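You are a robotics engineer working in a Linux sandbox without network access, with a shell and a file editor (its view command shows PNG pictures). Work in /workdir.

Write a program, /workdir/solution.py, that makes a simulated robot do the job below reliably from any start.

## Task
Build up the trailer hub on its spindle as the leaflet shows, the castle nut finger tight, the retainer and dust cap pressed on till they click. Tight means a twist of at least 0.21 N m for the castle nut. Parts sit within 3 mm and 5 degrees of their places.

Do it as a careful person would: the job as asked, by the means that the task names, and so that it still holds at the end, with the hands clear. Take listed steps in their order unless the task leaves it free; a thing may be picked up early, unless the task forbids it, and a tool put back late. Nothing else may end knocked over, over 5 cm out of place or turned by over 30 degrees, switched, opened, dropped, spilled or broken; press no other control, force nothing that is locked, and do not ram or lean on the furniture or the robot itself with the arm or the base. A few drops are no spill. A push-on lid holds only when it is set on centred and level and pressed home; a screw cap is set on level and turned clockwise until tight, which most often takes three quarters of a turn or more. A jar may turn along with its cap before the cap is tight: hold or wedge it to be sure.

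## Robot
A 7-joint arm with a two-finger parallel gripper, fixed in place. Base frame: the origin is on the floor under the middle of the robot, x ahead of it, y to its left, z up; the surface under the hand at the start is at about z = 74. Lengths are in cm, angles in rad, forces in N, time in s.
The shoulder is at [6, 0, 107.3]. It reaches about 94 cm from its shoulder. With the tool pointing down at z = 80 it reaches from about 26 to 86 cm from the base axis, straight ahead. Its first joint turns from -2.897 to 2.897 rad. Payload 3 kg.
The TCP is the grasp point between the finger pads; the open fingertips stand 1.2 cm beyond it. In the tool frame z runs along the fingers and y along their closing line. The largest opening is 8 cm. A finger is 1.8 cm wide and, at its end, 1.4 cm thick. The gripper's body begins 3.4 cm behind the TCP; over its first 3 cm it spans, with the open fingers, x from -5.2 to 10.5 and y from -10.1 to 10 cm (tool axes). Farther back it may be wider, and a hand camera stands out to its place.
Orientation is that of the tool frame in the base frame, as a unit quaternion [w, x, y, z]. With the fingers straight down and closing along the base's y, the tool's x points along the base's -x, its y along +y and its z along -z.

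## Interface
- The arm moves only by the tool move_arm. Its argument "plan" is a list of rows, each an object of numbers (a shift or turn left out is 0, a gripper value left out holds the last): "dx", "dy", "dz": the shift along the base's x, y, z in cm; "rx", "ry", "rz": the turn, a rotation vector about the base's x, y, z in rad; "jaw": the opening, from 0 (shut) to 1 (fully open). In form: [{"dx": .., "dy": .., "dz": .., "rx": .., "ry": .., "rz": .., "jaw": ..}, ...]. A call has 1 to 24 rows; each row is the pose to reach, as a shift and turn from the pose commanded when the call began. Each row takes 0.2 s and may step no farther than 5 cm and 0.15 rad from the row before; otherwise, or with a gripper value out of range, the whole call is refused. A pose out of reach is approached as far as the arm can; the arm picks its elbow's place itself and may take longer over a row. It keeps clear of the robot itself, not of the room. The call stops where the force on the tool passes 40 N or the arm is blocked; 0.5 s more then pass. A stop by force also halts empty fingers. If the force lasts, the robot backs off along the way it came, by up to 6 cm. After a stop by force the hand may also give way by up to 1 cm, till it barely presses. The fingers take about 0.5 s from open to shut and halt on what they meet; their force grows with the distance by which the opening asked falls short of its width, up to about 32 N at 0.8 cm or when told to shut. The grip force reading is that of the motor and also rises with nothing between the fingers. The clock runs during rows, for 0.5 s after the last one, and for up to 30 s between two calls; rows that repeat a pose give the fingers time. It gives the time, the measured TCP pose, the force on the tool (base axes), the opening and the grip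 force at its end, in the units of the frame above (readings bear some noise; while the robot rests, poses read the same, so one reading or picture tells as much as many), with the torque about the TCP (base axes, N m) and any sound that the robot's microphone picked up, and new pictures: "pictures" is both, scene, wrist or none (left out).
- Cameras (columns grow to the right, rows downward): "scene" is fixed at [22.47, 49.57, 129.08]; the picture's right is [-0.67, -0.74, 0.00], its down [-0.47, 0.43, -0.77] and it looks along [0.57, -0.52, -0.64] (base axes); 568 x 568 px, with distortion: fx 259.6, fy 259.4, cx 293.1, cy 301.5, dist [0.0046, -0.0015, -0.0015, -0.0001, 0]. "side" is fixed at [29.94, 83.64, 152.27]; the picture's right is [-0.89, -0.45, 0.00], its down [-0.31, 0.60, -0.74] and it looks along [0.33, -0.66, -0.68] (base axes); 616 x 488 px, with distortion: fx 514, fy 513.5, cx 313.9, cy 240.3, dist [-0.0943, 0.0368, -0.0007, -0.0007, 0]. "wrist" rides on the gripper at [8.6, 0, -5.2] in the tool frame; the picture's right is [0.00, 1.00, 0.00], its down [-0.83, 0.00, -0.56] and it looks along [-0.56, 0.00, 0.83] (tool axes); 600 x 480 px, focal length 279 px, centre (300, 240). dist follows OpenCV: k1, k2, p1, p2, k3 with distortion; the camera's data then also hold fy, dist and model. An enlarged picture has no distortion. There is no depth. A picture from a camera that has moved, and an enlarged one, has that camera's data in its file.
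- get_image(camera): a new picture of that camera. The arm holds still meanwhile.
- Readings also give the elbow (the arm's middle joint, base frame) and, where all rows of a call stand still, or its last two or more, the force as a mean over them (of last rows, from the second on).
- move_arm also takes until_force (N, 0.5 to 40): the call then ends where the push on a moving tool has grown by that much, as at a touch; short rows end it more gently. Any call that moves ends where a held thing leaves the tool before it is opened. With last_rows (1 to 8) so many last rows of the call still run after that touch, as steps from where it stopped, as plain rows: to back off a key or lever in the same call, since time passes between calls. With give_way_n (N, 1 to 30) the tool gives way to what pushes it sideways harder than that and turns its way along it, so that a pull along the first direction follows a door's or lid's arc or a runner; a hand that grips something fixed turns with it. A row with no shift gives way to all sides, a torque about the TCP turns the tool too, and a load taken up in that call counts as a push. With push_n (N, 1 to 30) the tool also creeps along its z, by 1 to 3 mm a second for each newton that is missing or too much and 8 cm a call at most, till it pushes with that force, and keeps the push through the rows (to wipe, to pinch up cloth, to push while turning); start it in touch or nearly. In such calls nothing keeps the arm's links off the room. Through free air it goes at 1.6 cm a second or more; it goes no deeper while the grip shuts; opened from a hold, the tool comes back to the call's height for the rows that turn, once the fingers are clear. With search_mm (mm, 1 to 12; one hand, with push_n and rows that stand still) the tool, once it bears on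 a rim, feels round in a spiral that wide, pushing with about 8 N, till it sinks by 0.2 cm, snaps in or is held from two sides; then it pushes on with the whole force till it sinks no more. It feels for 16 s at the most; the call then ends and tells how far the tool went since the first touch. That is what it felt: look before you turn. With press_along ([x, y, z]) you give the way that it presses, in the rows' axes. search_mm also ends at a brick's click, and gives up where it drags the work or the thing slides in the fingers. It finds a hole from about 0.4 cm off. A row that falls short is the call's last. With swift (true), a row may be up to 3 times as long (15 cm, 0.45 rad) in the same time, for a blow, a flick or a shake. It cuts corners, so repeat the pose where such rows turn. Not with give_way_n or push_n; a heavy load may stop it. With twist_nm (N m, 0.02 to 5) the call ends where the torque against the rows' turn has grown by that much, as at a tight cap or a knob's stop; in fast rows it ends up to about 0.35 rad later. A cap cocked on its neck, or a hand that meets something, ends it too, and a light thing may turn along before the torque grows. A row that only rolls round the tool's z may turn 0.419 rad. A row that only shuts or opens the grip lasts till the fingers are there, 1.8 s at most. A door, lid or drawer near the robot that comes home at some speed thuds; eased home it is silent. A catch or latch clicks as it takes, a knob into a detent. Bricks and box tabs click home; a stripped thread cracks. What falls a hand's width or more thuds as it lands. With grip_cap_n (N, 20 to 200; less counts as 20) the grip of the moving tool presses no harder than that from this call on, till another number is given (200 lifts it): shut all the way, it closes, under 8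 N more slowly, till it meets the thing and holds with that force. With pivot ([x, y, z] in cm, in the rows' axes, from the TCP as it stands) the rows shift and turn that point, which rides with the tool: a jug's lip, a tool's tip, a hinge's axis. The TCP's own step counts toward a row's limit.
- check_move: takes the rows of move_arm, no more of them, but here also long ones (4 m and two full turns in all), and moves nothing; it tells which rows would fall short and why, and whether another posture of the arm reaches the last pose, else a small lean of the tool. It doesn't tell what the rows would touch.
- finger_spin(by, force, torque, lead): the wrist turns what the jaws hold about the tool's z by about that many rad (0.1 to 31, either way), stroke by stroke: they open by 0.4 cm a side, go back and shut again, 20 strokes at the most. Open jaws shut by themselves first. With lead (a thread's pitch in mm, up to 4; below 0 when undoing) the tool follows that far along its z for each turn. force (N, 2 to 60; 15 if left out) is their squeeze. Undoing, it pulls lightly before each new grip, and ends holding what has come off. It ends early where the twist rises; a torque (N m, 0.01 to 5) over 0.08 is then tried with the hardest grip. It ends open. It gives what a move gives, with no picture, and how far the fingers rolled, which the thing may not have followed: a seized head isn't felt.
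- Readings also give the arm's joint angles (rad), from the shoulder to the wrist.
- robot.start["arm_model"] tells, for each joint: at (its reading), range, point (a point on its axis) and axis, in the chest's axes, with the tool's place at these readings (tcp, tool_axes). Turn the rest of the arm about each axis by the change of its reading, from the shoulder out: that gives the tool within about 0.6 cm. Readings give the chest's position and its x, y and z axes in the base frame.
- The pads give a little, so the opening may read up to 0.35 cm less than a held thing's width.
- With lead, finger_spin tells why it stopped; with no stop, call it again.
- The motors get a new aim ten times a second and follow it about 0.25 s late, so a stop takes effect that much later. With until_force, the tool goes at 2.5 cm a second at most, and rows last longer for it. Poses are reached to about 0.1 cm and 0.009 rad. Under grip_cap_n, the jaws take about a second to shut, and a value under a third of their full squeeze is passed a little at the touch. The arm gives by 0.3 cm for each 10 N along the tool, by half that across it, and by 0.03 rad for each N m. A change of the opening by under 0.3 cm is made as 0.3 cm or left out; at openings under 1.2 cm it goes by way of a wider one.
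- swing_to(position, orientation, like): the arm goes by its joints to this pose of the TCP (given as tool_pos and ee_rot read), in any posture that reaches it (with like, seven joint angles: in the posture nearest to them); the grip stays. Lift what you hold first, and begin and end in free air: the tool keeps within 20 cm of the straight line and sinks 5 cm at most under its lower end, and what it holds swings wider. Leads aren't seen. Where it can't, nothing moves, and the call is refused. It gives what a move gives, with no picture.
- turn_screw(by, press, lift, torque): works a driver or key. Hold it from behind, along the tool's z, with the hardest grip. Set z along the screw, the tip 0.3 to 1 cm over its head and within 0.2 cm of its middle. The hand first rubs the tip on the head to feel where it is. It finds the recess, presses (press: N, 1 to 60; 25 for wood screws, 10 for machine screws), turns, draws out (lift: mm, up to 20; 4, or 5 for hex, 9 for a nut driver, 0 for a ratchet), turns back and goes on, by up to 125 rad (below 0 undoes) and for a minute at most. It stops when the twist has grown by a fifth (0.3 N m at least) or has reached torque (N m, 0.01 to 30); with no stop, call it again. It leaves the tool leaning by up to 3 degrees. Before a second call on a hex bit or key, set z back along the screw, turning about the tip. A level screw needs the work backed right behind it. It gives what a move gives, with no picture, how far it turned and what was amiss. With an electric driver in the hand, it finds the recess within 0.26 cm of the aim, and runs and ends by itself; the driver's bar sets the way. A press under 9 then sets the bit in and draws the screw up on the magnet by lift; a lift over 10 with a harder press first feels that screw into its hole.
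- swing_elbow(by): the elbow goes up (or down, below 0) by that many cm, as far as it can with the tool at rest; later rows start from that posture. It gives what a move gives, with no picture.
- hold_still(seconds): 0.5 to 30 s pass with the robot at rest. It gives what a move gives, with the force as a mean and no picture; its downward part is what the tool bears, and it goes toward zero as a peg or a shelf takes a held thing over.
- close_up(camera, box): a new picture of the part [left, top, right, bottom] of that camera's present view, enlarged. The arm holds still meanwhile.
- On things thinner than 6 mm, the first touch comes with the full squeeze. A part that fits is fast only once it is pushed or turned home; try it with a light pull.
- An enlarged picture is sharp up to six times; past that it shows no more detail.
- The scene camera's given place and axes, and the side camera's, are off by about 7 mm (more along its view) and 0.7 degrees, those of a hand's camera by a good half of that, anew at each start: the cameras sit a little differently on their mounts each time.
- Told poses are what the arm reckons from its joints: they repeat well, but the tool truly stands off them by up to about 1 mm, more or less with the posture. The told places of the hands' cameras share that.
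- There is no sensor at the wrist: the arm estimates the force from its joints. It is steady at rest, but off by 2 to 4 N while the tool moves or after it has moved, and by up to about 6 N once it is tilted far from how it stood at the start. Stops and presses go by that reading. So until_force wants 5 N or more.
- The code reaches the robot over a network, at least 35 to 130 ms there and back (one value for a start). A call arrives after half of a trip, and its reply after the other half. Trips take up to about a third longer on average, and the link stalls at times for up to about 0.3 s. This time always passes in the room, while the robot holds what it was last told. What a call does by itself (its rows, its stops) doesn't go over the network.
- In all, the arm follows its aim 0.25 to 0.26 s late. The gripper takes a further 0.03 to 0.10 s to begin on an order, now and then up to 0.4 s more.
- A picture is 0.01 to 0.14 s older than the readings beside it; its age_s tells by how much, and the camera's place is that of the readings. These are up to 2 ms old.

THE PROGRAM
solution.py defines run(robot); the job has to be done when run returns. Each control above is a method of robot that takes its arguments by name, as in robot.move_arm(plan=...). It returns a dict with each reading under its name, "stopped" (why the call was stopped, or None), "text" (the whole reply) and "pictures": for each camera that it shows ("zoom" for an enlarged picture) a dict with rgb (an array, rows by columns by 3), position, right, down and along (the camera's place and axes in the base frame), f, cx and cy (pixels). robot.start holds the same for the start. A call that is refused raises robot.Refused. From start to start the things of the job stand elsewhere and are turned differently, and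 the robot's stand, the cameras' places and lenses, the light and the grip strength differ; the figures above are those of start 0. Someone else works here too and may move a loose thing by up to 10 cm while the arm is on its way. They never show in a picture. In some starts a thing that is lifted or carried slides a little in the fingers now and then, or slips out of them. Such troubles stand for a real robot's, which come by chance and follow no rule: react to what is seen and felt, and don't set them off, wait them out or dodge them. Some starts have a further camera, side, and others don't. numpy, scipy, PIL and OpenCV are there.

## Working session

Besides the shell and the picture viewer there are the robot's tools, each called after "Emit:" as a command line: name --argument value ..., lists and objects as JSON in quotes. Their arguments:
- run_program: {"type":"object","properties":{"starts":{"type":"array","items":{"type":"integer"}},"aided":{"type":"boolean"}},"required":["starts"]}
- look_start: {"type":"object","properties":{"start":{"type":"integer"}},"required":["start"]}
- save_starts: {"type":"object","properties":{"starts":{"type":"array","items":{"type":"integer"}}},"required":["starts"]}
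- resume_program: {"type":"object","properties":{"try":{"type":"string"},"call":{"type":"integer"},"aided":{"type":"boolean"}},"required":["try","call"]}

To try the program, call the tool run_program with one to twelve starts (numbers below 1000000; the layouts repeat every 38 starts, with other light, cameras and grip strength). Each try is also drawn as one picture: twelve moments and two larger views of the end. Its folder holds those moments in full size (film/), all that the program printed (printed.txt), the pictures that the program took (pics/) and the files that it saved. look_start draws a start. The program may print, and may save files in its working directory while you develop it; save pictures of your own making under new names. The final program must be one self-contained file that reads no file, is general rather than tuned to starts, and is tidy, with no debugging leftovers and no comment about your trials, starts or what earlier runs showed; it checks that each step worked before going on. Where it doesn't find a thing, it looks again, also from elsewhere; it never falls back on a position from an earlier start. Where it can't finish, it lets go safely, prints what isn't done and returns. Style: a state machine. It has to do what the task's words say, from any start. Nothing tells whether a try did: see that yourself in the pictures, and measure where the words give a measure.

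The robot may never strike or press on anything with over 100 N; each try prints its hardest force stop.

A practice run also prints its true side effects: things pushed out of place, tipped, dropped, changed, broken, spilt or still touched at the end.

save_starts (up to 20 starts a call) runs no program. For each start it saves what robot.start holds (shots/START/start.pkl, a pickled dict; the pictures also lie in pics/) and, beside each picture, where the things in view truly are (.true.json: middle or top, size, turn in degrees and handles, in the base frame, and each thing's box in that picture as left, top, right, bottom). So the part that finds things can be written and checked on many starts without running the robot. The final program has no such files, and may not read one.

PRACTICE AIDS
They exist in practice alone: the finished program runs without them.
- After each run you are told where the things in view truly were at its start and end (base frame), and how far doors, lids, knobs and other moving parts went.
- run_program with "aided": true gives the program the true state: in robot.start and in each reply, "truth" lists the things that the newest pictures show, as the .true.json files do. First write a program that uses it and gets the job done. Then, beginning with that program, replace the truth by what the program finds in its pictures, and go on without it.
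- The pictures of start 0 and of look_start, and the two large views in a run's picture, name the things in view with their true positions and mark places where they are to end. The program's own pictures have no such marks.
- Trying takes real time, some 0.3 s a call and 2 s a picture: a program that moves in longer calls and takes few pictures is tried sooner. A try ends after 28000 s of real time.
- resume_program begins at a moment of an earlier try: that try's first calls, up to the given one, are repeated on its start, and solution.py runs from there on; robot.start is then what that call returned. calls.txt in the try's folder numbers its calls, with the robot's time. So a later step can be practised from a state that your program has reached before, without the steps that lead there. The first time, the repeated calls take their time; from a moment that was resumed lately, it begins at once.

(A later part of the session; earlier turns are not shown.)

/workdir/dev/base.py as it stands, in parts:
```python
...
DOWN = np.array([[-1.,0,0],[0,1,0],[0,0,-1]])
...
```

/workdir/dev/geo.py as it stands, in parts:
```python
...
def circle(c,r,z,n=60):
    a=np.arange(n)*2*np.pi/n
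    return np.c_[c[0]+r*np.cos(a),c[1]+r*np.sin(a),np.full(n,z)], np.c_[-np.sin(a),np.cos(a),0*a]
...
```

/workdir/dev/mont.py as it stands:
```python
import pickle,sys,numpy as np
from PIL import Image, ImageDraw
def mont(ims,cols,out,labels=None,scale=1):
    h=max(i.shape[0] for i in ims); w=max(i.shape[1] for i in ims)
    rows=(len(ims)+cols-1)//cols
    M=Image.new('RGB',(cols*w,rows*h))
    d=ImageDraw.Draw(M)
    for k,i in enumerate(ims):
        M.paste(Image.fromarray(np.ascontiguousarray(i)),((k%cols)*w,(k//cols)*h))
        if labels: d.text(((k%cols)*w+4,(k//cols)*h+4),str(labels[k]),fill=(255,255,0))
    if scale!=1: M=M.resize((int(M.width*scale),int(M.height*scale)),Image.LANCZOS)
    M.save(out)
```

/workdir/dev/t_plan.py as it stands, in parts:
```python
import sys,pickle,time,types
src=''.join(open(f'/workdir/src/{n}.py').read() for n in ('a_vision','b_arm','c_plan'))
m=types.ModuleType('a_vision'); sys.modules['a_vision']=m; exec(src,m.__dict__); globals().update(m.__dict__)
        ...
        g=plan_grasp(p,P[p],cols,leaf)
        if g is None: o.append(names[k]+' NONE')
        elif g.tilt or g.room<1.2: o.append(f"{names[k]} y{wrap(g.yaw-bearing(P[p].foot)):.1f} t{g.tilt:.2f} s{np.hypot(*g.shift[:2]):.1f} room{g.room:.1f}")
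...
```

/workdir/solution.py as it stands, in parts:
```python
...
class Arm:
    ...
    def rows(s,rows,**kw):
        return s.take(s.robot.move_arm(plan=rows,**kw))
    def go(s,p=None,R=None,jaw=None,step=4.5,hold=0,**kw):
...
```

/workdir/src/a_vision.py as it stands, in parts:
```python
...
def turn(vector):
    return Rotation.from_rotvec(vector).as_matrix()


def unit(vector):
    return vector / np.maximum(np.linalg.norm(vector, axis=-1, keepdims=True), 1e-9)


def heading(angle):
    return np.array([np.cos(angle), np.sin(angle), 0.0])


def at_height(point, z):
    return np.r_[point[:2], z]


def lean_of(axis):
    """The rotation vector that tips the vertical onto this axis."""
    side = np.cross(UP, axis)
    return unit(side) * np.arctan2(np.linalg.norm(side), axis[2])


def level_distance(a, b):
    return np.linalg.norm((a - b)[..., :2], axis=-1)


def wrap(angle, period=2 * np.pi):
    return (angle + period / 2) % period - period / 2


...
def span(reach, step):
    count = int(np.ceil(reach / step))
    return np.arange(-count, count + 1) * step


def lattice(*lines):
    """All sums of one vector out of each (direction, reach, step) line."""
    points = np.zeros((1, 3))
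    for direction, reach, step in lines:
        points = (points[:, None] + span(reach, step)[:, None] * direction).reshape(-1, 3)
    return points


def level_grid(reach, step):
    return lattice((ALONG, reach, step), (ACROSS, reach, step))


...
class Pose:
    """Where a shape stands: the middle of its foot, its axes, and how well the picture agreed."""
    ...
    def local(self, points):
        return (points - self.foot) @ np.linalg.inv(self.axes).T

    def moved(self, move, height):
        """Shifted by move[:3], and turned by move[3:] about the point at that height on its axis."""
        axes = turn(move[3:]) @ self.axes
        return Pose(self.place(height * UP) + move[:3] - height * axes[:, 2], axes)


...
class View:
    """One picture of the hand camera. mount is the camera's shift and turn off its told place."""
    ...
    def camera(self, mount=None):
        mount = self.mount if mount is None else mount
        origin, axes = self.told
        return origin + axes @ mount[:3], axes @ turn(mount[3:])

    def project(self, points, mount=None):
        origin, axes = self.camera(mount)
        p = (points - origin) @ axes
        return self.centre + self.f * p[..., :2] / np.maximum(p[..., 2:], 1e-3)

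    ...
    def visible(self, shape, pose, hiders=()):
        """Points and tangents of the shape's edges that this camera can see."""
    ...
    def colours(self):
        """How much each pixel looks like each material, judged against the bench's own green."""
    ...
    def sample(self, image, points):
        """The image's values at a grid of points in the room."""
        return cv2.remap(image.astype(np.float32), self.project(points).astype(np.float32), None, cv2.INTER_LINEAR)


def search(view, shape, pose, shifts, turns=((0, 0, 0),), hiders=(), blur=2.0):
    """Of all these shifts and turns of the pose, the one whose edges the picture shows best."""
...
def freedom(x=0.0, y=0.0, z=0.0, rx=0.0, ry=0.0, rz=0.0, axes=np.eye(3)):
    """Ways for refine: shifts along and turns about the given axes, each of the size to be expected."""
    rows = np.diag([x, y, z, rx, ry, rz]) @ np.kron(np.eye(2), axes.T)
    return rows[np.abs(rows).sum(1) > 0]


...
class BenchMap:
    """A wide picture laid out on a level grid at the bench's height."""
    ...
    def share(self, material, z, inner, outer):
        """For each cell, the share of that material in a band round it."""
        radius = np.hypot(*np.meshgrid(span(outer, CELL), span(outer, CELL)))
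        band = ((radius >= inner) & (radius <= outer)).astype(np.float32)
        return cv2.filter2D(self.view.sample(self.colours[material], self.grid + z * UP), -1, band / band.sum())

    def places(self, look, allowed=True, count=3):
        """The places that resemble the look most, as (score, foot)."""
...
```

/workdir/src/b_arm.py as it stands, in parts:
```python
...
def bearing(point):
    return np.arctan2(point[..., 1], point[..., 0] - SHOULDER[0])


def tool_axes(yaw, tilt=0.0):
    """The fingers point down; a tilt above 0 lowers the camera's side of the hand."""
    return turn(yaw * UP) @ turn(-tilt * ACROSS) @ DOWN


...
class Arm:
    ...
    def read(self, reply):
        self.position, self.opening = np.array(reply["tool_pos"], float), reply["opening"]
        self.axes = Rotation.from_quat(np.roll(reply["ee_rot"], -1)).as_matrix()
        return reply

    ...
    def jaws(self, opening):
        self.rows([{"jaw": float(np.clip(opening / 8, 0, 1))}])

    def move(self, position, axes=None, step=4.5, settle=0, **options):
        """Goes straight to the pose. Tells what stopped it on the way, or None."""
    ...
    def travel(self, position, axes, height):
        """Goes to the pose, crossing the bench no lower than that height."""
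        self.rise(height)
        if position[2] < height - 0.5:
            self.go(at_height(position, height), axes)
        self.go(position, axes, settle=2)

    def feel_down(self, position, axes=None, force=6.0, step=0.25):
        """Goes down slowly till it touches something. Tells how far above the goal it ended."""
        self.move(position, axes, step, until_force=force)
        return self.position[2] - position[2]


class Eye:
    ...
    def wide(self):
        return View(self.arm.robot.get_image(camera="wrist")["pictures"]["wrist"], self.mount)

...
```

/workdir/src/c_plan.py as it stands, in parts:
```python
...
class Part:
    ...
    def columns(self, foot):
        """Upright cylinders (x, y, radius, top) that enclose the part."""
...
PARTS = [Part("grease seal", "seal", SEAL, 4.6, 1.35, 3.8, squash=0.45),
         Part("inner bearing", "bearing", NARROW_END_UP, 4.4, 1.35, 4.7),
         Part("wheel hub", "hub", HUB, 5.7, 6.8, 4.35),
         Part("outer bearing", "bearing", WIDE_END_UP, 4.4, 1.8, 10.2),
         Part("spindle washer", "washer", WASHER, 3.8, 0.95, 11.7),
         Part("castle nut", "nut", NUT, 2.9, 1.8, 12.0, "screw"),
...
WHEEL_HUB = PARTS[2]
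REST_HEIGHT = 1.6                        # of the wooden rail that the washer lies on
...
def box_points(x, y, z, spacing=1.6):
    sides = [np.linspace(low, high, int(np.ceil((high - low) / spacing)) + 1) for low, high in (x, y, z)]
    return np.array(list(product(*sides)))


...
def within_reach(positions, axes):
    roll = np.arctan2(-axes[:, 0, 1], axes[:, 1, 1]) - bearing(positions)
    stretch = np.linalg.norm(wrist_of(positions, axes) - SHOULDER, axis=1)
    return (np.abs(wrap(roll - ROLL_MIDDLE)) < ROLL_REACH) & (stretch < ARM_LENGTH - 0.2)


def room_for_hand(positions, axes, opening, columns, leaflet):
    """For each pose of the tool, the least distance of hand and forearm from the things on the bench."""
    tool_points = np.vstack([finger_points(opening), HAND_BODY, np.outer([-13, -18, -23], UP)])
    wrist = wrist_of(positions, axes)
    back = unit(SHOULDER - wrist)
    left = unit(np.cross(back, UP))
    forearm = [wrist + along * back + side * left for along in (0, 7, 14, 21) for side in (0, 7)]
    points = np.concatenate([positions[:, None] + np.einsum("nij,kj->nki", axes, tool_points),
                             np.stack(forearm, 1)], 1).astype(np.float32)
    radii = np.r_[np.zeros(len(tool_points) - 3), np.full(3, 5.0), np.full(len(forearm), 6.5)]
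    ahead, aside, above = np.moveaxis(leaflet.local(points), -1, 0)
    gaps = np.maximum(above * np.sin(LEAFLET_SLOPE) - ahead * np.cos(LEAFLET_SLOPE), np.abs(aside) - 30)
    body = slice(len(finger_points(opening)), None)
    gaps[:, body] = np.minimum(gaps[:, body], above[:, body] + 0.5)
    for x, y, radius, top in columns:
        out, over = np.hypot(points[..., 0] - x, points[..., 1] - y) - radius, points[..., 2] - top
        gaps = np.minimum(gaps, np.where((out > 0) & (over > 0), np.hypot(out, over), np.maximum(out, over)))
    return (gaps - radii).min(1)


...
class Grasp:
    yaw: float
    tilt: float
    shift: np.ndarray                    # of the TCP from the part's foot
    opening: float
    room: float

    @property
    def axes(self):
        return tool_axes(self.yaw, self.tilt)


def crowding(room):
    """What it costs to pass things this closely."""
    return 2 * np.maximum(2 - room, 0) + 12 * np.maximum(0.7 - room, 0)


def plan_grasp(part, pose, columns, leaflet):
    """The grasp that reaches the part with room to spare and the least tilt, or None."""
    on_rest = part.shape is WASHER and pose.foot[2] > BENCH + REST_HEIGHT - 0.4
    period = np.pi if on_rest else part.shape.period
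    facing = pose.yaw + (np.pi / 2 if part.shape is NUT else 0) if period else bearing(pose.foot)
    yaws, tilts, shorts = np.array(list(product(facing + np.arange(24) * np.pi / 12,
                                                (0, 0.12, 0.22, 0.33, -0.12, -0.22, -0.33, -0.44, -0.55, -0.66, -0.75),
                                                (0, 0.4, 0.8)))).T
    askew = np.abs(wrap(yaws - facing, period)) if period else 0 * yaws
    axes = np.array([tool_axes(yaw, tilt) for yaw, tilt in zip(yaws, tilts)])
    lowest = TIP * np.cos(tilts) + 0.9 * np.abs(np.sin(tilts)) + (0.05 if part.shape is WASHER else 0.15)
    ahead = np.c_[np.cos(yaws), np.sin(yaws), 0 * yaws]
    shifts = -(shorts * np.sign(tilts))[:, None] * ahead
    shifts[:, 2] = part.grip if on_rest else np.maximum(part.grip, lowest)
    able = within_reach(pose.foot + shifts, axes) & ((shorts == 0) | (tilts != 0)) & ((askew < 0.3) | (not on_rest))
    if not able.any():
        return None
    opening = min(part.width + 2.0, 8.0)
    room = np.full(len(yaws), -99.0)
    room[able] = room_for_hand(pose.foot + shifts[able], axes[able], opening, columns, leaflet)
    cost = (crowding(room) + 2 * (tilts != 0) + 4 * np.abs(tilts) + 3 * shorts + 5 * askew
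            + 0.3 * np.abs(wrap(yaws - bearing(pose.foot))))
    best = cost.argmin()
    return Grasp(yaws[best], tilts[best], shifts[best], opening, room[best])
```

```bash
cd /workdir && python - <<'EOF'
s=open('src/c_plan.py').read()
s=s.replace('''    left = unit(np.cross(back, UP))
    forearm = [wrist + along * back + side * left for along in (0, 7, 14, 21) for side in (0, 7)]''','''    left = unit(np.cross(axes[:, :, 2], back))
    forearm = [wrist + along * back + side * left for along in (0, 5, 10, 15, 20) for side in (-0.5, 3.5, 7.5)]''')
s=s.replace("np.full(len(forearm), 6.5)","np.full(len(forearm), 5.3)")
s=s.replace("(0, 0.4, 0.8)))).T","(0, 0.4, 0.8, 1.2)))).T")
open('src/c_plan.py','w').write(s)
s=open('dev/t_plan.py').read()
s=s.replace("""        if g is None""","""        if k>2 and (g is None or g.room<1.0):
            cols=base+[c for q in PARTS[2:] if q is not p for c in q.columns(P[q].foot)]
            g=plan_grasp(p,P[p],cols,leaf); o.append('PRE')
        if g is None""")
open('dev/t_plan.py','w').write(s)
EOF
python dev/t_plan.py 2>&1 | cut -c1-250; python -c "
import numpy as np
print(np.cross([0,0,-1],[-1,0,0]))"
```

```text
0 nut y0.2 t0.12 s0.0 room2.1 | cap y-3.1 t-0.12 s0.0 room2.0 1.0
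1  1.2
2 hub y0.0 t0.33 s0.0 room5.0 | PRE | nut y-0.1 t0.22 s0.0 room1.6 1.0
3 PRE | nut y-3.0 t-0.55 s0.4 room-2.3 1.0
4 seal y-3.1 t-0.55 s0.0 room2.3 | nut y2.1 t0.22 s0.0 room1.5 1.0
5 inner y2.1 t-0.75 s0.8 room1.0 | retainer y-0.3 t0.00 s0.0 room1.1 1.1
6 PRE | retainer y0.0 t0.00 s0.0 room0.9 1.4
7 seal y0.0 t0.00 s0.0 room1.0 | hub y0.0 t0.12 s0.0 room9.3 1.1
8  1.3
9  1.2
10 inner y-3.1 t-0.44 s0.0 room1.9 1.0
11 inner y0.0 t0.22 s0.0 room2.8 | hub y0.0 t0.12 s0.0 room5.5 | PRE 1.1
12 hub y0.0 t0.33 s0.0 room6.8 | nut y2.1 t0.00 s0.0 room1.0 | PRE 1.0
13 PRE | PRE | retainer y0.3 t0.00 s0.0 room0.8 1.4
14 inner y-0.5 t0.00 s0.0 room0.7 | nut y-0.2 t0.33 s0.0 room1.8 | retainer y2.1 t0.00 s0.0 room1.0 1.2
15 PRE | retainer y2.1 t0.00 s0.0 room1.1 1.4
16 hub y0.0 t0.22 s0.0 room8.1 | PRE 1.3
18 nut y1.2 t-0.66 s0.0 room1.5 | PRE 1.4
19 nut y-1.2 t0.33 s0.0 room1.0 | PRE 1.4
[0 1 0]
```

```bash
cd /workdir && python - <<'EOF'
s=open('src/c_plan.py').read()
s=s.replace('''    room: float

    @property''','''    room: float
    cost: float

    @property''')
s=s.replace("opening, room[best])","opening, room[best], cost[best])")
s+='''

def plan_set_down(part, hand, held, chart, columns, leaflet):
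    """The tool's position and axes that stand the held part level on a free spot within easy reach, or None."""
    radius = np.linalg.norm((chart.grid - SHOULDER)[..., :2], axis=-1)
    free = (chart.share("green", 0, 0, part.shape.radius + 3) > 0.97) & chart.seen & (radius > 42) & (radius < 72)
    spots = chart.grid[::10, ::10][free[::10, ::10]]
    if not len(spots):
        return None
    gaps = [level_distance(spots, np.array([x, y, 0])) - size - part.shape.radius - (11 if top > BENCH + 4 else 5)
            for x, y, size, top in columns]
    gaps.append(-leaflet.local(spots)[:, 0] - part.shape.radius - 12)
    spot_costs = 0.05 * level_distance(spots, hand.foot) + np.maximum(-np.min(gaps, axis=0), 0)
    level = turn(-lean_of(hand.axes @ held.axes[:, 2])) @ hand.axes
    chosen, spins = np.array(list(product(np.argsort(spot_costs)[:30], np.arange(-6, 6)))).T
    axes = np.array([turn(spin * np.pi / 6 * UP) @ level for spin in spins])
    positions = spots[chosen] - axes @ held.foot
    cost = (spot_costs[chosen] + 0.1 * np.abs(spins) + 99 * ~within_reach(positions, axes)
            + crowding(room_for_hand(positions, axes, part.width + 2, columns, leaflet)))
    return (positions[cost.argmin()], axes[cost.argmin()]) if cost.min() < 99 else None
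'''
open('src/c_plan.py','w').write(s)
EOF
cat > src/d_job.py <<'EOF'


# ---------------------------------------------------------------- the job

SPINDLE_TOP = BENCH + SPINDLE.height
HUB_RIM = BENCH + WHEEL_HUB.seat + HUB.height
CLEAR_HEIGHT = SPINDLE_TOP + 6.0         # with the TCP this high the hand passes over everything
SURVEY_HEIGHT = BENCH + 36.0
VIEWPOINTS = [(-24, 0), (-2, 0), (-12, 22), (-12, -22), (-36, 18), (-36, -18)]   # ahead of, left of the spindle
NUT_TORQUE, NUT_PITCH = 0.35, 1.5
GOOD_MATCH = 0.5
TRIES_PER_PART = 10


class GiveUp(Exception):
    """The job can't be finished."""


class Job:
    """The state machine. Each state is a method that does one step, checks it and names the next state."""

    def __init__(self, robot):
        self.robot, self.arm = robot, Arm(robot)
        self.eye = Eye(self.arm)
        self.todo = list(PARTS)
        self.places = {}                 # where the loose parts lie
        self.tries = dict.fromkeys(PARTS, 0)
        self.spindle = self.leaflet = self.chart = None
        self.part = self.grasp = self.held = None      # held is the part's pose in the tool frame

    def run(self):
        state = self.find_spindle
        try:
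            while state:
                try:
                    state = state()
                except (Interrupted, self.robot.Refused):
                    state = self.recover
        except GiveUp as reason:
            self.stop(reason)

    # ---- what is known about the bench

    @property
    def fitted(self):
        return [part for part in PARTS if part not in self.todo]

    @property
    def work_axes(self):
        return tool_axes(bearing(self.spindle.foot))

    def seat_of(self, part):
        return Pose(self.spindle.foot + part.seat * UP)

    def hiders(self):
        """What stands on the plate and may hide an edge."""
        return [(SPINDLE.inside, self.spindle)] + [(part.shape.inside, self.seat_of(part)) for part in self.fitted]

    def columns(self, without=(), fitted=()):
        """The obstacles on the bench, as upright cylinders."""
        middle = self.spindle.foot[:2]
        columns = [(*middle, 1.25, SPINDLE_TOP - 1.5), (*middle, 0.95, SPINDLE_TOP), (*middle, 3.5, BENCH + 3.8)]
        columns += [(*corner[:2], 1.6, BENCH + 0.8)
                    for corner in self.spindle.place(box_points((-3.6, 3.6), (-5.6, 5.6), (0, 0), 3.6))]
        for part in PARTS:
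            if part in self.fitted or part in fitted:
                columns += part.columns(self.seat_of(part).foot)
            elif part in self.places and part not in without:
                columns += part.columns(self.places[part].foot)
        return columns

    def grasp_of(self, part, without=(), fitted=()):
        return plan_grasp(part, self.places[part], self.columns((part, *without), fitted), self.leaflet)

    def carrying_height(self):
        return max(CLEAR_HEIGHT, SPINDLE_TOP + 2.5 + self.held.foot[2])

    # ---- looking

    def sight_spindle(self, guess, reach):
        view = self.eye.close(SPINDLE, guess, reach + 0.5)
        pose = search(view, SPINDLE, guess, lattice(*[(way, reach, reach / 8) for way in np.eye(3)]), blur=2.5)
        pose = refine(view, SPINDLE, pose, freedom(0.5, 0.5, 0.5, 0.015, 0.015, 0.03))
        points = view.visible(SPINDLE, pose)[0]
        return view, pose, points, view.project(pose.place(points))

    def sight_leaflet(self, chart):
        """The leaflet's foot is where the bench's green ends behind the spindle."""
        strips = self.spindle.place(lattice((ACROSS, 14, 1.0))[:, None] + np.outer(np.arange(8, 34, 0.25), ALONG))
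        green = cv2.blur(chart.view.sample(chart.colours["green"], strips), (5, 1)) > 0.5
        ends = 8 + 0.25 * (green * np.arange(green.shape[1])).max(1)
        return Pose(self.spindle.place(np.percentile(ends, 60) * ALONG), self.spindle.axes)

    def sight_loose(self, parts, guess, reach):
        """Which of these parts lies near the guess, and how: (part, pose), or None."""
        view = self.eye.close(parts[0].shape, guess, reach + (3.5 if parts[0].shape is WASHER else 0.7))
        fits = [(part, self.fit_loose(view, part, guess, reach)) for part in parts]
        part, pose = max(fits, key=lambda fit: fit[1].match)
        return (part, pose) if pose.match > GOOD_MATCH else None

    def fit_loose(self, view, part, guess, reach):
        shape, sight = part.shape, view.camera()[0] - guess.foot
        turns = np.outer(np.arange(0, shape.period or 0.1, 0.13), UP)
        fits = []
        for height in (0, 0.8, REST_HEIGHT) if shape is WASHER else (0, 0.8):
            pose = Pose(guess.foot + sight * (BENCH + height - guess.foot[2]) / sight[2])
            if height == 0.8 and level_distance(pose.foot, self.spindle.foot) > 9:
                continue
            pose = search(view, shape, pose, level_grid(reach, 0.1), turns, self.hiders(), blur=2.5)
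            fits.append(refine(view, shape, pose, freedom(0.3, 0.3, rz=0.1 * bool(shape.period)), self.hiders()))
        pose = max(fits, key=lambda fit: fit.match)
        if shape is WASHER:
            pose.axes = turn(self.rail_yaw(view, pose) * UP)
        return pose

    @staticmethod
    def rail_yaw(view, washer):
        """The direction in which the wooden rest is longest."""
        offsets = level_grid(5.0, 0.2)
        wood = view.sample(view.colours()["wood"], (washer.foot - 0.8 * UP + offsets)[None])[0]
        wood *= np.linalg.norm(offsets, axis=1) < 5.0
        if wood.sum() < 50:
            return 0.0
        spread = np.cov(offsets[:, :2].T, aweights=wood)
        return 0.5 * np.arctan2(2 * spread[0, 1], spread[0, 0] - spread[1, 1])

    def update_places(self, chart):
        """Checks the places of the loose parts against a wide picture, and looks closer at what is new."""
        ahead, aside, _ = np.moveaxis(self.leaflet.local(chart.grid), -1, 0)
        allowed = ((ahead < 0) | (np.abs(aside) > 30)) & (level_distance(chart.grid, self.spindle.foot) > 3.5)
        seen = set()
        for look in ("seal", "retainer", "washer", "hub", "nut", "cap", "bearing"):
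            alike = [part for part in self.todo if part.look == look]
            candidates = chart.places(look, allowed) if alike else []
            seen.update(part for part in alike if part in self.places
                        and any(level_distance(foot, self.places[part].foot) < 1.2 for _, foot in candidates))
            for score, foot in candidates:
                missing = [part for part in alike if part not in seen]
                if not missing or score < 0.5 and all(part in self.places for part in missing):
                    break
                if any(level_distance(foot, self.places[part].foot) < part.shape.radius + 1 for part in seen):
                    continue
                guess = Pose(foot + UP * (REST_HEIGHT if look == "washer" else 0))
                found = self.sight_loose(missing, guess, 2.0 if look == "hub" else 1.2)
                if found:
                    self.places[found[0]] = found[1]
                    seen.add(found[0])

    def sight_held(self):
        """The part's pose in the tool frame, or None if it isn't between the fingers."""
        part, hand = self.part, self.arm.pose
        guess = Pose(hand.place(self.held.foot), hand.axes @ self.held.axes)
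        view = self.eye.close(part.shape, guess, 0.8)
        along, across, out = hand.axes.T
        shifts = lattice((along, 0.9, 0.07), (out, 0.8, 0.07))
        pose = search(view, part.shape, guess, shifts, np.outer(span(0.4, 0.08), across))
        ways = freedom(0.2, 0.03, 0.1, 0.01, 0.03, 0.03 * bool(part.shape.period), hand.axes)
        pose = refine(view, part.shape, pose, ways)
        return Pose(hand.local(pose.foot), hand.axes.T @ pose.axes) if pose.match > GOOD_MATCH else None

    def sight_fitted(self, part):
        """The part's pose on the spindle, or None if it doesn't show there."""
        self.arm.travel(at_height(self.spindle.foot, CLEAR_HEIGHT + 1), self.work_axes, CLEAR_HEIGHT)
        shape, seat = part.shape, self.seat_of(part)
        view = self.eye.close(shape, seat, 1.0)
        turns = np.outer(np.arange(0, shape.period or 0.1, 0.1), UP)
        shifts = level_grid(0.1, 0.05)[:, None] + np.outer(np.arange(-0.3, 2.0, 0.08), UP)
        pose = search(view, shape, seat, shifts.reshape(-1, 3), turns, self.hiders())
        pose = refine(view, shape, pose, freedom(0.03, 0.03, 0.2, 0.02, 0.02, 0.05 * bool(shape.period)), self.hiders())
        return pose if pose.match > GOOD_MATCH else None

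    # ---- states

    def find_spindle(self):
        view = self.eye.first
        for angle in (0.4, -0.1, 0.9, -0.6, 1.4, None):
            for _, foot in BenchMap(view).places("spindle"):
                close = self.eye.close(SPINDLE_AND_PLATE, Pose(foot), 4.0)
                turns = np.outer(bearing(foot) + np.arange(-np.pi / 2, np.pi / 2, 0.05), UP)
                pose = search(close, SPINDLE_AND_PLATE, Pose(foot), level_grid(3.5, 0.2), turns, blur=2.5)
                pose = refine(close, SPINDLE_AND_PLATE, pose, freedom(1, 1, 0.4, 0.007, 0.007, 0.1), reaches=(6, 4, 4))
                if pose.match > 0.35:
                    self.spindle = Pose(at_height(pose.foot, BENCH), turn(pose.yaw * UP))
                    return self.calibrate
            if angle is not None:
                self.arm.travel(at_height(SHOULDER + 33 * heading(angle), SURVEY_HEIGHT), tool_axes(angle), SURVEY_HEIGHT)
                view = self.eye.wide()
        raise GiveUp("the spindle wasn't found")

    def calibrate(self):
        facing, sightings = bearing(self.spindle.foot), []
        for back, above, roll in ((16, 17, 0), (0, 12, -1.5), (0, 8, 2.6), (0, 10, 1.3), (0, 6, 0)):
            position = at_height(self.spindle.foot - back * heading(facing), SPINDLE_TOP + above)
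            self.arm.travel(position, tool_axes(facing + roll), position[2])
            sighting = self.sight_spindle(self.spindle, 1.0 if len(sightings) < 3 else 0.4)
            if sighting[1].match > 0.35:
                sightings.append(sighting)
                self.spindle = self.eye.calibrate(sightings)
        if len(sightings) < 4:
            raise GiveUp("the spindle couldn't be measured")
        return self.survey

    def survey(self):
        """Looks over the bench, from further places as long as a part is missing."""
        for ahead, aside in VIEWPOINTS:
            out = (self.spindle.place(np.array([ahead, aside, 0])) - SHOULDER) * [1, 1, 0]
            position = at_height(SHOULDER + unit(out) * np.clip(np.linalg.norm(out), 30, 72), SURVEY_HEIGHT)
            self.arm.travel(position, tool_axes(self.spindle.yaw), CLEAR_HEIGHT)
            chart = BenchMap(self.eye.wide())
            if (ahead, aside) == VIEWPOINTS[0]:
                self.chart, self.leaflet = chart, self.leaflet or self.sight_leaflet(chart)
            self.update_places(chart)
            if all(part in self.places for part in self.todo):
                break
        if self.todo[0] not in self.places:
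            raise GiveUp(f"the {self.todo[0].name} wasn't found")
        return self.choose

    def choose(self):
        """Picks the next part, or first one that the hub would shut in, or the hub where it is in the way."""
        def cost(part, **changes):
            grasp = self.grasp_of(part, **changes)
            return grasp.cost if grasp else 999.0

        self.part = self.todo[0]
        if self.part is WHEEL_HUB:
            for part in self.todo[1:]:
                if part in self.places and self.tries[part] < 3 and cost(part, fitted=[WHEEL_HUB]) > cost(part) + 2:
                    self.part = part
                    break
        if self.part is not WHEEL_HUB and WHEEL_HUB in self.places and self.tries[WHEEL_HUB] < 3:
            if cost(self.part) > cost(self.part, without=[WHEEL_HUB]) + 4:
                self.part = WHEEL_HUB
        return self.approach

    def approach(self):
        """Hovers over the part and looks again, since it may have been moved."""
        part = self.part
        self.tries[part] += 1
        if self.tries[part] > TRIES_PER_PART:
            raise GiveUp(f"the {part.name} couldn't be fitted")
        for _ in range(3):
            place, self.grasp = self.places[part], self.grasp_of(part)
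            if not self.grasp:
                raise GiveUp(f"the {part.name} is out of reach")
            self.arm.jaws(self.grasp.opening)
            self.arm.travel(place.foot + self.grasp.shift + 7 * UP, self.grasp.axes, CLEAR_HEIGHT)
            found = self.sight_loose([part], place, 1.5)
            if not found:
                break
            self.places[part] = found[1]
            if np.linalg.norm(found[1].foot - place.foot) < 0.7:
                return self.grip
        del self.places[part]
        return self.survey

    def grip(self):
        part, grasp, arm = self.part, self.grasp, self.arm
        place = self.places.pop(part)
        if arm.move(place.foot + grasp.shift + 1.5 * UP, grasp.axes, 0.5, until_force=8):
            return self.recover
        found = self.sight_loose([part], place, 0.6)
        if not found:
            return self.recover
        place = found[1]
        arm.go(place.foot + grasp.shift + 1.5 * UP, grasp.axes)
        if arm.feel_down(place.foot + grasp.shift, grasp.axes) > 0.35:
            return self.recover
        arm.jaws(part.width - part.squash if part.squash else 0)
        if not -0.7 < arm.opening - part.width < 0.6:
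            return self.recover
        axes = arm.axes.T @ (place.axes if part.shape.period else turn(grasp.yaw * UP))
        self.held = Pose(arm.pose.local(place.foot) * [1, 0, 1], axes)
        arm.go(arm.position + 2 * UP, step=1.0)
        return self.carry if part is self.todo[0] and not grasp.tilt else self.set_down

    def set_down(self):
        """Stands the part on a free spot, where it can be gripped from straight above."""
        arm, part = self.arm, self.part
        pose = plan_set_down(part, arm.pose, self.held, self.chart, self.columns(), self.leaflet)
        if not pose:
            raise GiveUp(f"there is no room to put down the {part.name}")
        position, axes = pose
        arm.travel(position + 2 * UP, axes, self.carrying_height())
        arm.feel_down(position, axes)
        self.places[part] = Pose(at_height(arm.pose.place(self.held.foot), BENCH), arm.axes @ self.held.axes)
        self.let_go()
        return self.survey

    def carry(self):
        """Brings the part over the spindle and measures how it sits in the fingers."""
        self.arm.travel(at_height(self.spindle.foot, self.carrying_height()), self.work_axes, self.carrying_height())
        held = self.sight_held()
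        if not held:
            return self.recover
        self.held = held
        return self.put_on

    def tool_pose_for(self, z):
        """The tool's position and axes with the held part level on the spindle's axis, its foot at z."""
        axes = turn(-lean_of(self.work_axes @ self.held.axes[:, 2])) @ self.work_axes
        return at_height(self.spindle.foot, z) - axes @ self.held.foot, axes

    def put_on(self):
        arm, part = self.arm, self.part
        arm.go(*self.tool_pose_for(SPINDLE_TOP + 1.0), step=1.0, settle=1)
        position, axes = self.tool_pose_for(BENCH + part.seat - 0.3)
        floor = HUB_RIM + TIP + 0.1 if WHEEL_HUB in self.fitted else SPINDLE_TOP - 3.0
        arm.feel_down(at_height(position, max(position[2], floor)), axes, force=10 if part is WHEEL_HUB else 6)
        if part.fitting == "slip":
            self.let_go()
        return {"slip": self.inspect, "screw": self.screw, "press": self.press}[part.fitting]

    def screw(self):
        for _ in range(4):
            reply = self.arm.read(self.robot.finger_spin(by=31, force=15, torque=NUT_TORQUE, lead=NUT_PITCH))
            if reply["stopped"]:
                break
        self.let_go()
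        return self.inspect

    def press(self):
        for force in (10, 20, 30, 30):
            if "snap" in str(self.arm.rows([{}] * 8, push_n=force, give_way_n=3).get("heard")):
                break
        self.let_go()
        return self.inspect

    def inspect(self):
        part = self.part
        pose = self.sight_fitted(part)
        if not pose or pose.foot[2] - self.seat_of(part).foot[2] > 0.25 or pose.tilt > 0.07:
            raise GiveUp(f"the {part.name} isn't in its place")
        self.todo.remove(part)
        return self.survey if self.todo else self.finish

    def recover(self):
        self.let_go()
        self.arm.move(at_height(self.arm.position, max(self.arm.position[2], CLEAR_HEIGHT)), step=2.0)
        return self.survey

    def finish(self):
        self.arm.move(at_height(self.arm.position, SURVEY_HEIGHT))
        print("The hub is built up.")

    def let_go(self):
        self.arm.jaws(self.part.width + 1.6)
        self.held = None

    def stop(self, reason):
        print(f"Stopped: {reason}. Not fitted: {', '.join(part.name for part in self.todo)}.")


def run(robot):
    Job(robot).run()
EOF
cat > dev/hook.py <<'EOF'


# ======== development hook (never part of the final program)
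import pickle as _pk, time as _tm
np.set_printoptions(precision=2, suppress=True, linewidth=200)
_LOG = []
_LAST = {}
_NAMES = {id(v): k for k, v in list(globals().items()) if isinstance(v, Shape)}
_TRUE = {"SEAL": "seal", "NARROW_END_UP": "bearing", "WIDE_END_UP": "bearing", "HUB": "hub", "WASHER": "washer", "NUT": "castle", "RETAINER": "retainer", "CAP": "cap"}


class _Spy:
    def __init__(s, robot):
        s._r = robot; s.start = robot.start; s.Refused = robot.Refused; s.n = 0

    def __getattr__(s, name):
        f = getattr(s._r, name)

        def call(**kw):
            try:
                r = f(**kw)
            except s._r.Refused as e:
                print('   REFUSED', name, str(e)[:200]); raise
            s.n += 1; _LAST['n'] = s.n
            if 'tool_pos' in r: _LAST['r'] = r
            if name in ('get_image', 'close_up'):
                pic = dict(list(r['pictures'].values())[0])
                pic['rgb'] = cv2.imencode('.png', pic['rgb'])[1]
                _LOG.append(dict(pic=pic, truth=r.get('truth'), n=s.n, state=_LAST.get('state'), fits=[],
                                 p=_LAST.get('r', s.start)['tool_pos'], q=_LAST.get('r', s.start)['ee_rot']))
            else:
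                odd = {k: v for k, v in r.items() if k in ('stopped', 'heard', 'fingers rolled') and v or 'reach' in k}
                if odd or 'push_n' in kw or name == 'finger_spin':
                    print('     ', s.n, name, {k: v for k, v in kw.items() if k != 'plan'}, 'p', r['tool_pos'], 'F', r['force'], 'op', r['opening'], str(odd)[:220])
            return r
        return call


_refine = refine


def refine(view, shape, pose, ways, hiders=(), **kw):
    out = _refine(view, shape, pose, ways, hiders, **kw)
    name = _NAMES.get(id(shape), '?'); e = _LOG[-1]; note = ''
    if e['truth'] and name in _TRUE:
        ts = [t for t in e['truth'] if _TRUE[name] in t['name']]
        if ts:
            mid = out.place(shape.height / 2 * UP)
            t = min(ts, key=lambda t: np.linalg.norm(mid - t['centre']))
            note = f"err {mid - t['centre']} true tilt {t['tilt']}"
    e['fits'].append(dict(shape=name, foot=out.foot.copy(), axes=out.axes.copy(), match=out.match, mount=view.mount.copy(), start=(pose.foot.copy(), pose.axes.copy()), ways=ways,
                          px=view.project(out.place(view.visible(shape, out, hiders)[0]))))
    print(f"    fit[{len(_LOG) - 1}] {name} {out.foot} tilt {np.degrees(out.tilt):.1f} m {out.match:.2f} s {pose.match:.2f} {note}")
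    return out


def _wrap(name):
    f = getattr(Job, name)

    def state(self):
        _LAST['state'] = name + ' ' + (self.part.name if self.part else '')
        r = _LAST.get('r', {})
        print(f"[{_LAST.get('n')}] t={r.get('time')} {_LAST['state']} p {self.arm.position} op {self.arm.opening}" + (f" held {self.held.foot} {self.held.axes[:, 2]}" if self.held else ''))
        try:
            return f(self)
        except (Interrupted, GiveUp) as e:
            print('   !!', type(e).__name__, e); raise
        finally:
            if name == 'calibrate': print('    mount', self.eye.mount * [1, 1, 1, 100, 100, 100], 'spindle', self.spindle.foot, round(self.spindle.yaw, 3))
            if name == 'approach' and self.grasp: g = self.grasp; print(f"    grasp yaw {wrap(g.yaw - bearing(self.arm.position)):.2f} tilt {g.tilt} shift {g.shift} room {g.room:.1f}")
            if name == 'survey' and self.leaflet and 'leaf' not in _LAST: _LAST['leaf'] = 1; print('    leaflet', self.spindle.local(self.leaflet.foot))
    setattr(Job, name, state)


for _n in STATES_FOR_HOOK:
    _wrap(_n)


def run(robot):
    job = Job(_Spy(robot))
    try:
        job.run()
    finally:
        print('END t', _LAST.get('r', {}).get('time'), 'calls', _LAST.get('n'), 'pictures', len(_LOG), 'cpu', round(_tm.process_time()))
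        _pk.dump(_LOG, open('log.pkl', 'wb'))
EOF
cat > dev/build.py <<'EOF'
import sys,re
src=''.join(open(f'/workdir/src/{n}.py').read() for n in ('a_vision','b_arm','c_plan','d_job'))
open('/workdir/dev/prog.py','w').write(src)
if 'final' not in sys.argv:
    st=src[src.index('# ---- states'):]
    if '# ---- helpers' in st: st=st[:st.index('# ---- helpers')]
    states=[n for n in re.findall(r'    def (\w+)\(self\):',st) if n!='let_go']
    src+='\nSTATES_FOR_HOOK='+repr(states)+open('/workdir/dev/hook.py').read()
    for a in sys.argv[1:]:
        src+='\n'+open(a).read()
open('/workdir/solution.py','w').write(src)
compile(src,'solution.py','exec'); print('built',len(src.splitlines()))
EOF
cat > dev/show.py <<'EOF'
import sys,glob,cv2; sys.path.insert(0,'/workdir/dev')
from mont import *
def load(run):
    d=sorted(glob.glob('/workdir/runs/*'))[-1] if run=='-' else glob.glob('/workdir/runs/'+run+'*')[0]
    L=pickle.load(open(d+'/log.pkl','rb'))
    for i,l in enumerate(L): l['i']=i; l['run']=d.split('/')[-1]
    return L
def rgb(l): return cv2.imdecode(l['pic']['rgb'],1)
def draw(l,over=True):
    im=rgb(l)
    if over and l['fits']:
        f=max(l['fits'],key=lambda f:f['match'])
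        for p in f['px']: cv2.circle(im,(int(p[0]*8),int(p[1]*8)),8,(255,0,255),-1,cv2.LINE_AA,3)
    return im[::-1,::-1]
def label(l): return f"{l['run']} {l['i']} {l['state']} "+' '.join(f"{f['match']:.2f}" for f in l['fits'])
if __name__=='__main__':
    S=[]
    for a in sys.argv[1:]:
        if ':' not in a: continue
        run,sel=a.split(':',1); L=load(run)
        S+=[L[i] for i in eval(sel)] if sel[0] in '[r' and not sel[:3]=='rec' else [l for l in L if sel in (l['state'] or '')]
    cols=4 if len(S)>6 else 3
    mont([draw(l,'raw' not in sys.argv) for l in S],min(cols,len(S)),'/tmp/m1.png',[label(l) for l in S],scale=0.7 if len(S)>6 else 1)
EOF
python dev/build.py
```

```text
built 1102
```

Emit:
run_program --starts '[0]' --aided true

```text
start 0: the program ran to its end; ended at 72 s after 52 calls; force stops 0; side effects: none; picture: runs/012_start0/film.png
truly, at the start (base frame, cm): grease seal middle [65.9, 40.1, 74.4], turned -76.0 degrees; taper bearing middle [54.8, 38.3, 74.7], turned -135.0 degrees; wheel hub middle [78.3, 21.4, 78.0], turned 174.0 degrees; taper bearing middle [53.0, 20.4, 74.8], turned 64.0 degrees; spindle washer middle [68.8, 8.2, 75.7], turned 73.0 degrees; castle nut middle [72.2, 47.2, 74.9], turned 79.0 degrees; nut retainer middle [51.6, 10.5, 74.5], turned 12.0 degrees; dust cap middle [79.3, 34.3, 75.6], turned 13.0 degrees
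truly, at the end (base frame, cm): grease seal middle [68.0, 25.0, 78.2], turned -109.0 degrees; taper bearing middle [54.8, 38.3, 74.7], turned -135.0 degrees; wheel hub middle [78.3, 21.4, 78.0], turned 174.0 degrees; taper bearing middle [53.0, 20.4, 74.8], turned 64.0 degrees; spindle washer middle [68.8, 8.2, 75.7], turned 73.0 degrees; castle nut middle [72.2, 47.2, 74.9], turned 79.0 degrees; nut retainer middle [51.6, 10.5, 74.5], turned 12.0 degrees; dust cap middle [79.3, 34.3, 75.6], turned 13.0 degrees
.2 m 0.87 s 0.56 
    fit[5] SPINDLE [68.04 25.06 74.02] tilt 0.1 m 0.88 s 0.69 
    fit[6] SPINDLE [68.04 25.01 74.03] tilt 0.0 m 0.88 s 0.63 
    mount [-0.32 -0.21  0.57  0.23 -0.34  0.42] spindle [68.05 25.03 74.  ] 0.004
[14] t=26.3 survey  p [68.02 25.04 93.1 ] op 7.99
    fit[8] SEAL [65.86 40.15 74.  ] tilt 0.0 m 0.97 s 0.80 err [-0.04  0.05  0.05] true tilt 0
    fit[9] RETAINER [51.62 10.58 74.  ] tilt 0.0 m 0.98 s 0.82 err [0.02 0.08 0.  ] true tilt 0
    fit[10] WASHER [70.15  7.71 74.  ] tilt 0.0 m 0.70 s 0.58 err [ 1.35 -0.49 -1.55] true tilt 0
    fit[10] WASHER [68.86  8.34 75.6 ] tilt 0.0 m 0.90 s 0.56 err [0.06 0.14 0.05] true tilt 0
    fit[11] HUB [78.37 21.48 74.  ] tilt 0.0 m 0.86 s 0.68 err [0.07 0.08 0.  ] true tilt 0
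    fit[12] NUT [72.16 47.3  74.  ] tilt 0.0 m 0.64 s 0.56 err [-0.04  0.1   0.  ] true tilt 0
    fit[13] CAP [79.15 34.36 74.  ] tilt 0.0 m 0.80 s 0.62 err [-0.15  0.06  0.05] true tilt 0
    fit[14] NARROW_END_UP [52.93 20.47 74.  ] tilt 0.0 m 0.20 s 0.38 err [-0.07  0.07 -0.05] true tilt 180
    fit[14] WIDE_END_UP [53.02 20.44 74.  ] tilt 0.0 m 0.92 s 0.64 err [ 0.02  0.04 -0.05] true tilt 180
    fit[15] NARROW_END_UP [54.78 38.36 74.  ] tilt 0.0 m 0.90 s 0.67 err [-0.02  0.06  0.05] true tilt 0
    leaflet [22.75 -0.    0.  ]
[24] t=29.3 choose  p [ 44.01  24.91 110.  ] op 7.99
[24] t=29.3 approach grease seal p [ 44.01  24.91 110.  ] op 7.99
    fit[16] SEAL [65.95 40.06 74.  ] tilt 0.0 m 0.93 s 0.76 err [ 0.05 -0.04  0.05] true tilt 0
    grasp yaw 0.52 tilt 0.0 shift [-0.   -0.    1.35] room 2.0
[28] t=38.5 grip grease seal p [65.87 40.12 82.36] op 6.59
    fit[17] SEAL [65.91 39.99 74.  ] tilt 0.0 m 0.56 s 0.65 err [ 0.01 -0.11  0.05] true tilt 0
[34] t=47.0 carry grease seal p [65.8  40.01 77.26] op 3.99 held [-0.05 -0.    1.3 ] [ 0. -0. -1.]
    fit[18] SEAL [68.41 25.18 91.15] tilt 0.5 m 0.31 s 0.36 err [ 0.2   0.08 -0.2 ] true tilt 0
[37] t=51.0 recover grease seal p [68.04 25.03 93.14] op 3.98 held [-0.05 -0.    1.3 ] [ 0. -0. -1.]
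      38 move_arm {} p [68.04, 25.06, 93.13] F [1.3, 0.7, 1.0] op 6.17 {'heard': 'thud'}
[39] t=53.2 survey grease seal p [68.04 25.05 93.13] op 6.17
    fit[20] HUB [78.34 21.48 74.  ] tilt 0.0 m 0.86 s 0.69 err [0.04 0.08 0.  ] true tilt 0
   !! GiveUp the grease seal wasn't found
Stopped: the grease seal wasn't found. Not fitted: grease seal, inner bearing, wheel hub, outer bearing, spindle washer, castle nut, nut retainer, dust cap.
END t 72.0 calls 52 pictures 26 cpu 15
```

```bash
cd /workdir && python dev/show.py "012:[1,2,6,8,10,12,13,14,15,16,17,18]"
```

```text
(no output)
```

View /tmp/m1.png

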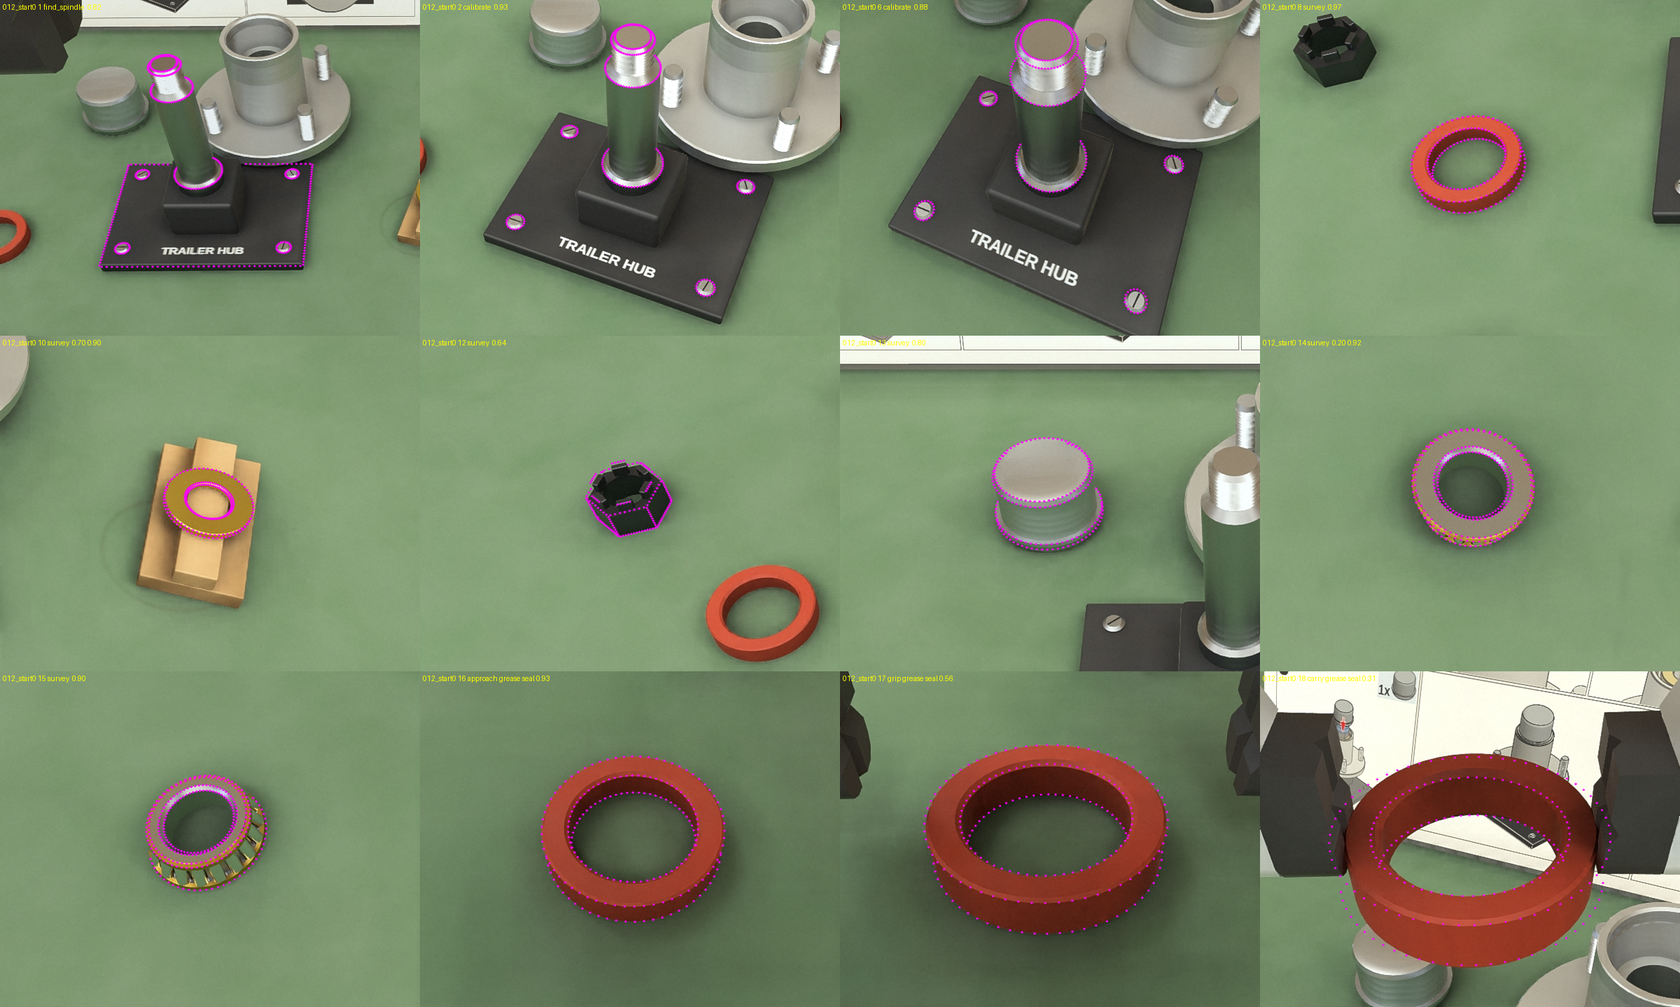

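```bash
cd /workdir && cat > dev/lab.py <<'EOF'
import sys,importlib; sys.path.insert(0,'/workdir/dev')
from show import *
from prog import *
import prog
np.set_printoptions(precision=3,suppress=True,linewidth=180)
def view_of(l,mount=None):
    pic=dict(l['pic']); pic['rgb']=rgb(l)
    return View(pic,l['fits'][0]['mount'] if mount is None else mount)
def hand_of(l): return Pose(np.array(l['p'],float),Rotation.from_quat(np.roll(l['q'],-1)).as_matrix())
def overlay(v,shape,pose,hiders=(),k=2):
    im=cv2.resize(v.rgb,None,fx=k,fy=k,interpolation=cv2.INTER_CUBIC)
    for p in (v.project(pose.place(v.visible(shape,pose,hiders)[0]))+0.5)*k-0.5: cv2.circle(im,(int(p[0]*8),int(p[1]*8)),10,(0,255,255),-1,cv2.LINE_AA,3)
    return im[::-1,::-1]
EOF
cat > /tmp/t.py <<'EOF'
from lab import *
L=load('012'); l=L[18]; v=view_of(l); H=hand_of(l)
best=[]
for sy in (0.84,0.86,0.87,0.88,0.9):
  for sx in (1.0,1.03,1.06,1.09,1.12):
    ax=H.axes@DOWN@np.diag([sx,sy,1]); g=Pose(H.place(np.array([-0.05,0,1.3])),ax)
    p=search(v,SEAL,g,lattice((H.axes[:,0],0.5,0.07),(H.axes[:,2],0.3,0.07)))
    p=refine(v,SEAL,p,freedom(0.2,0.03,0.1,0.01,0.03,0,H.axes))
    best.append((p.match,sx,sy,p))
best.sort(key=lambda b:-b[0])
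for b in best[:6]: print(round(b[0],2),b[1],b[2],H.local(b[3].foot),b[3].tilt)
f=L[17]['fits'][0]
mont([overlay(v,SEAL,best[0][3]),overlay(view_of(L[17]),SEAL,Pose(f['foot'],f['axes']))],2,'/tmp/m1.png',scale=0.75)
EOF
PYTHONPATH=dev python /tmp/t.py
```

```text
Traceback (most recent call last):
  File "/tmp/t.py", line 1, in <module>
    from lab import *
  File "/workdir/dev/lab.py", line 2, in <module>
    from show import *
  File "/workdir/dev/show.py", line 1, in <module>
    import sys,glob,cv2; sys.path.insert(0,'/workdir/dev')
    ^^^^^^^^^^^^^^^^^^^
ModuleNotFoundError: No module named 'cv2'
```

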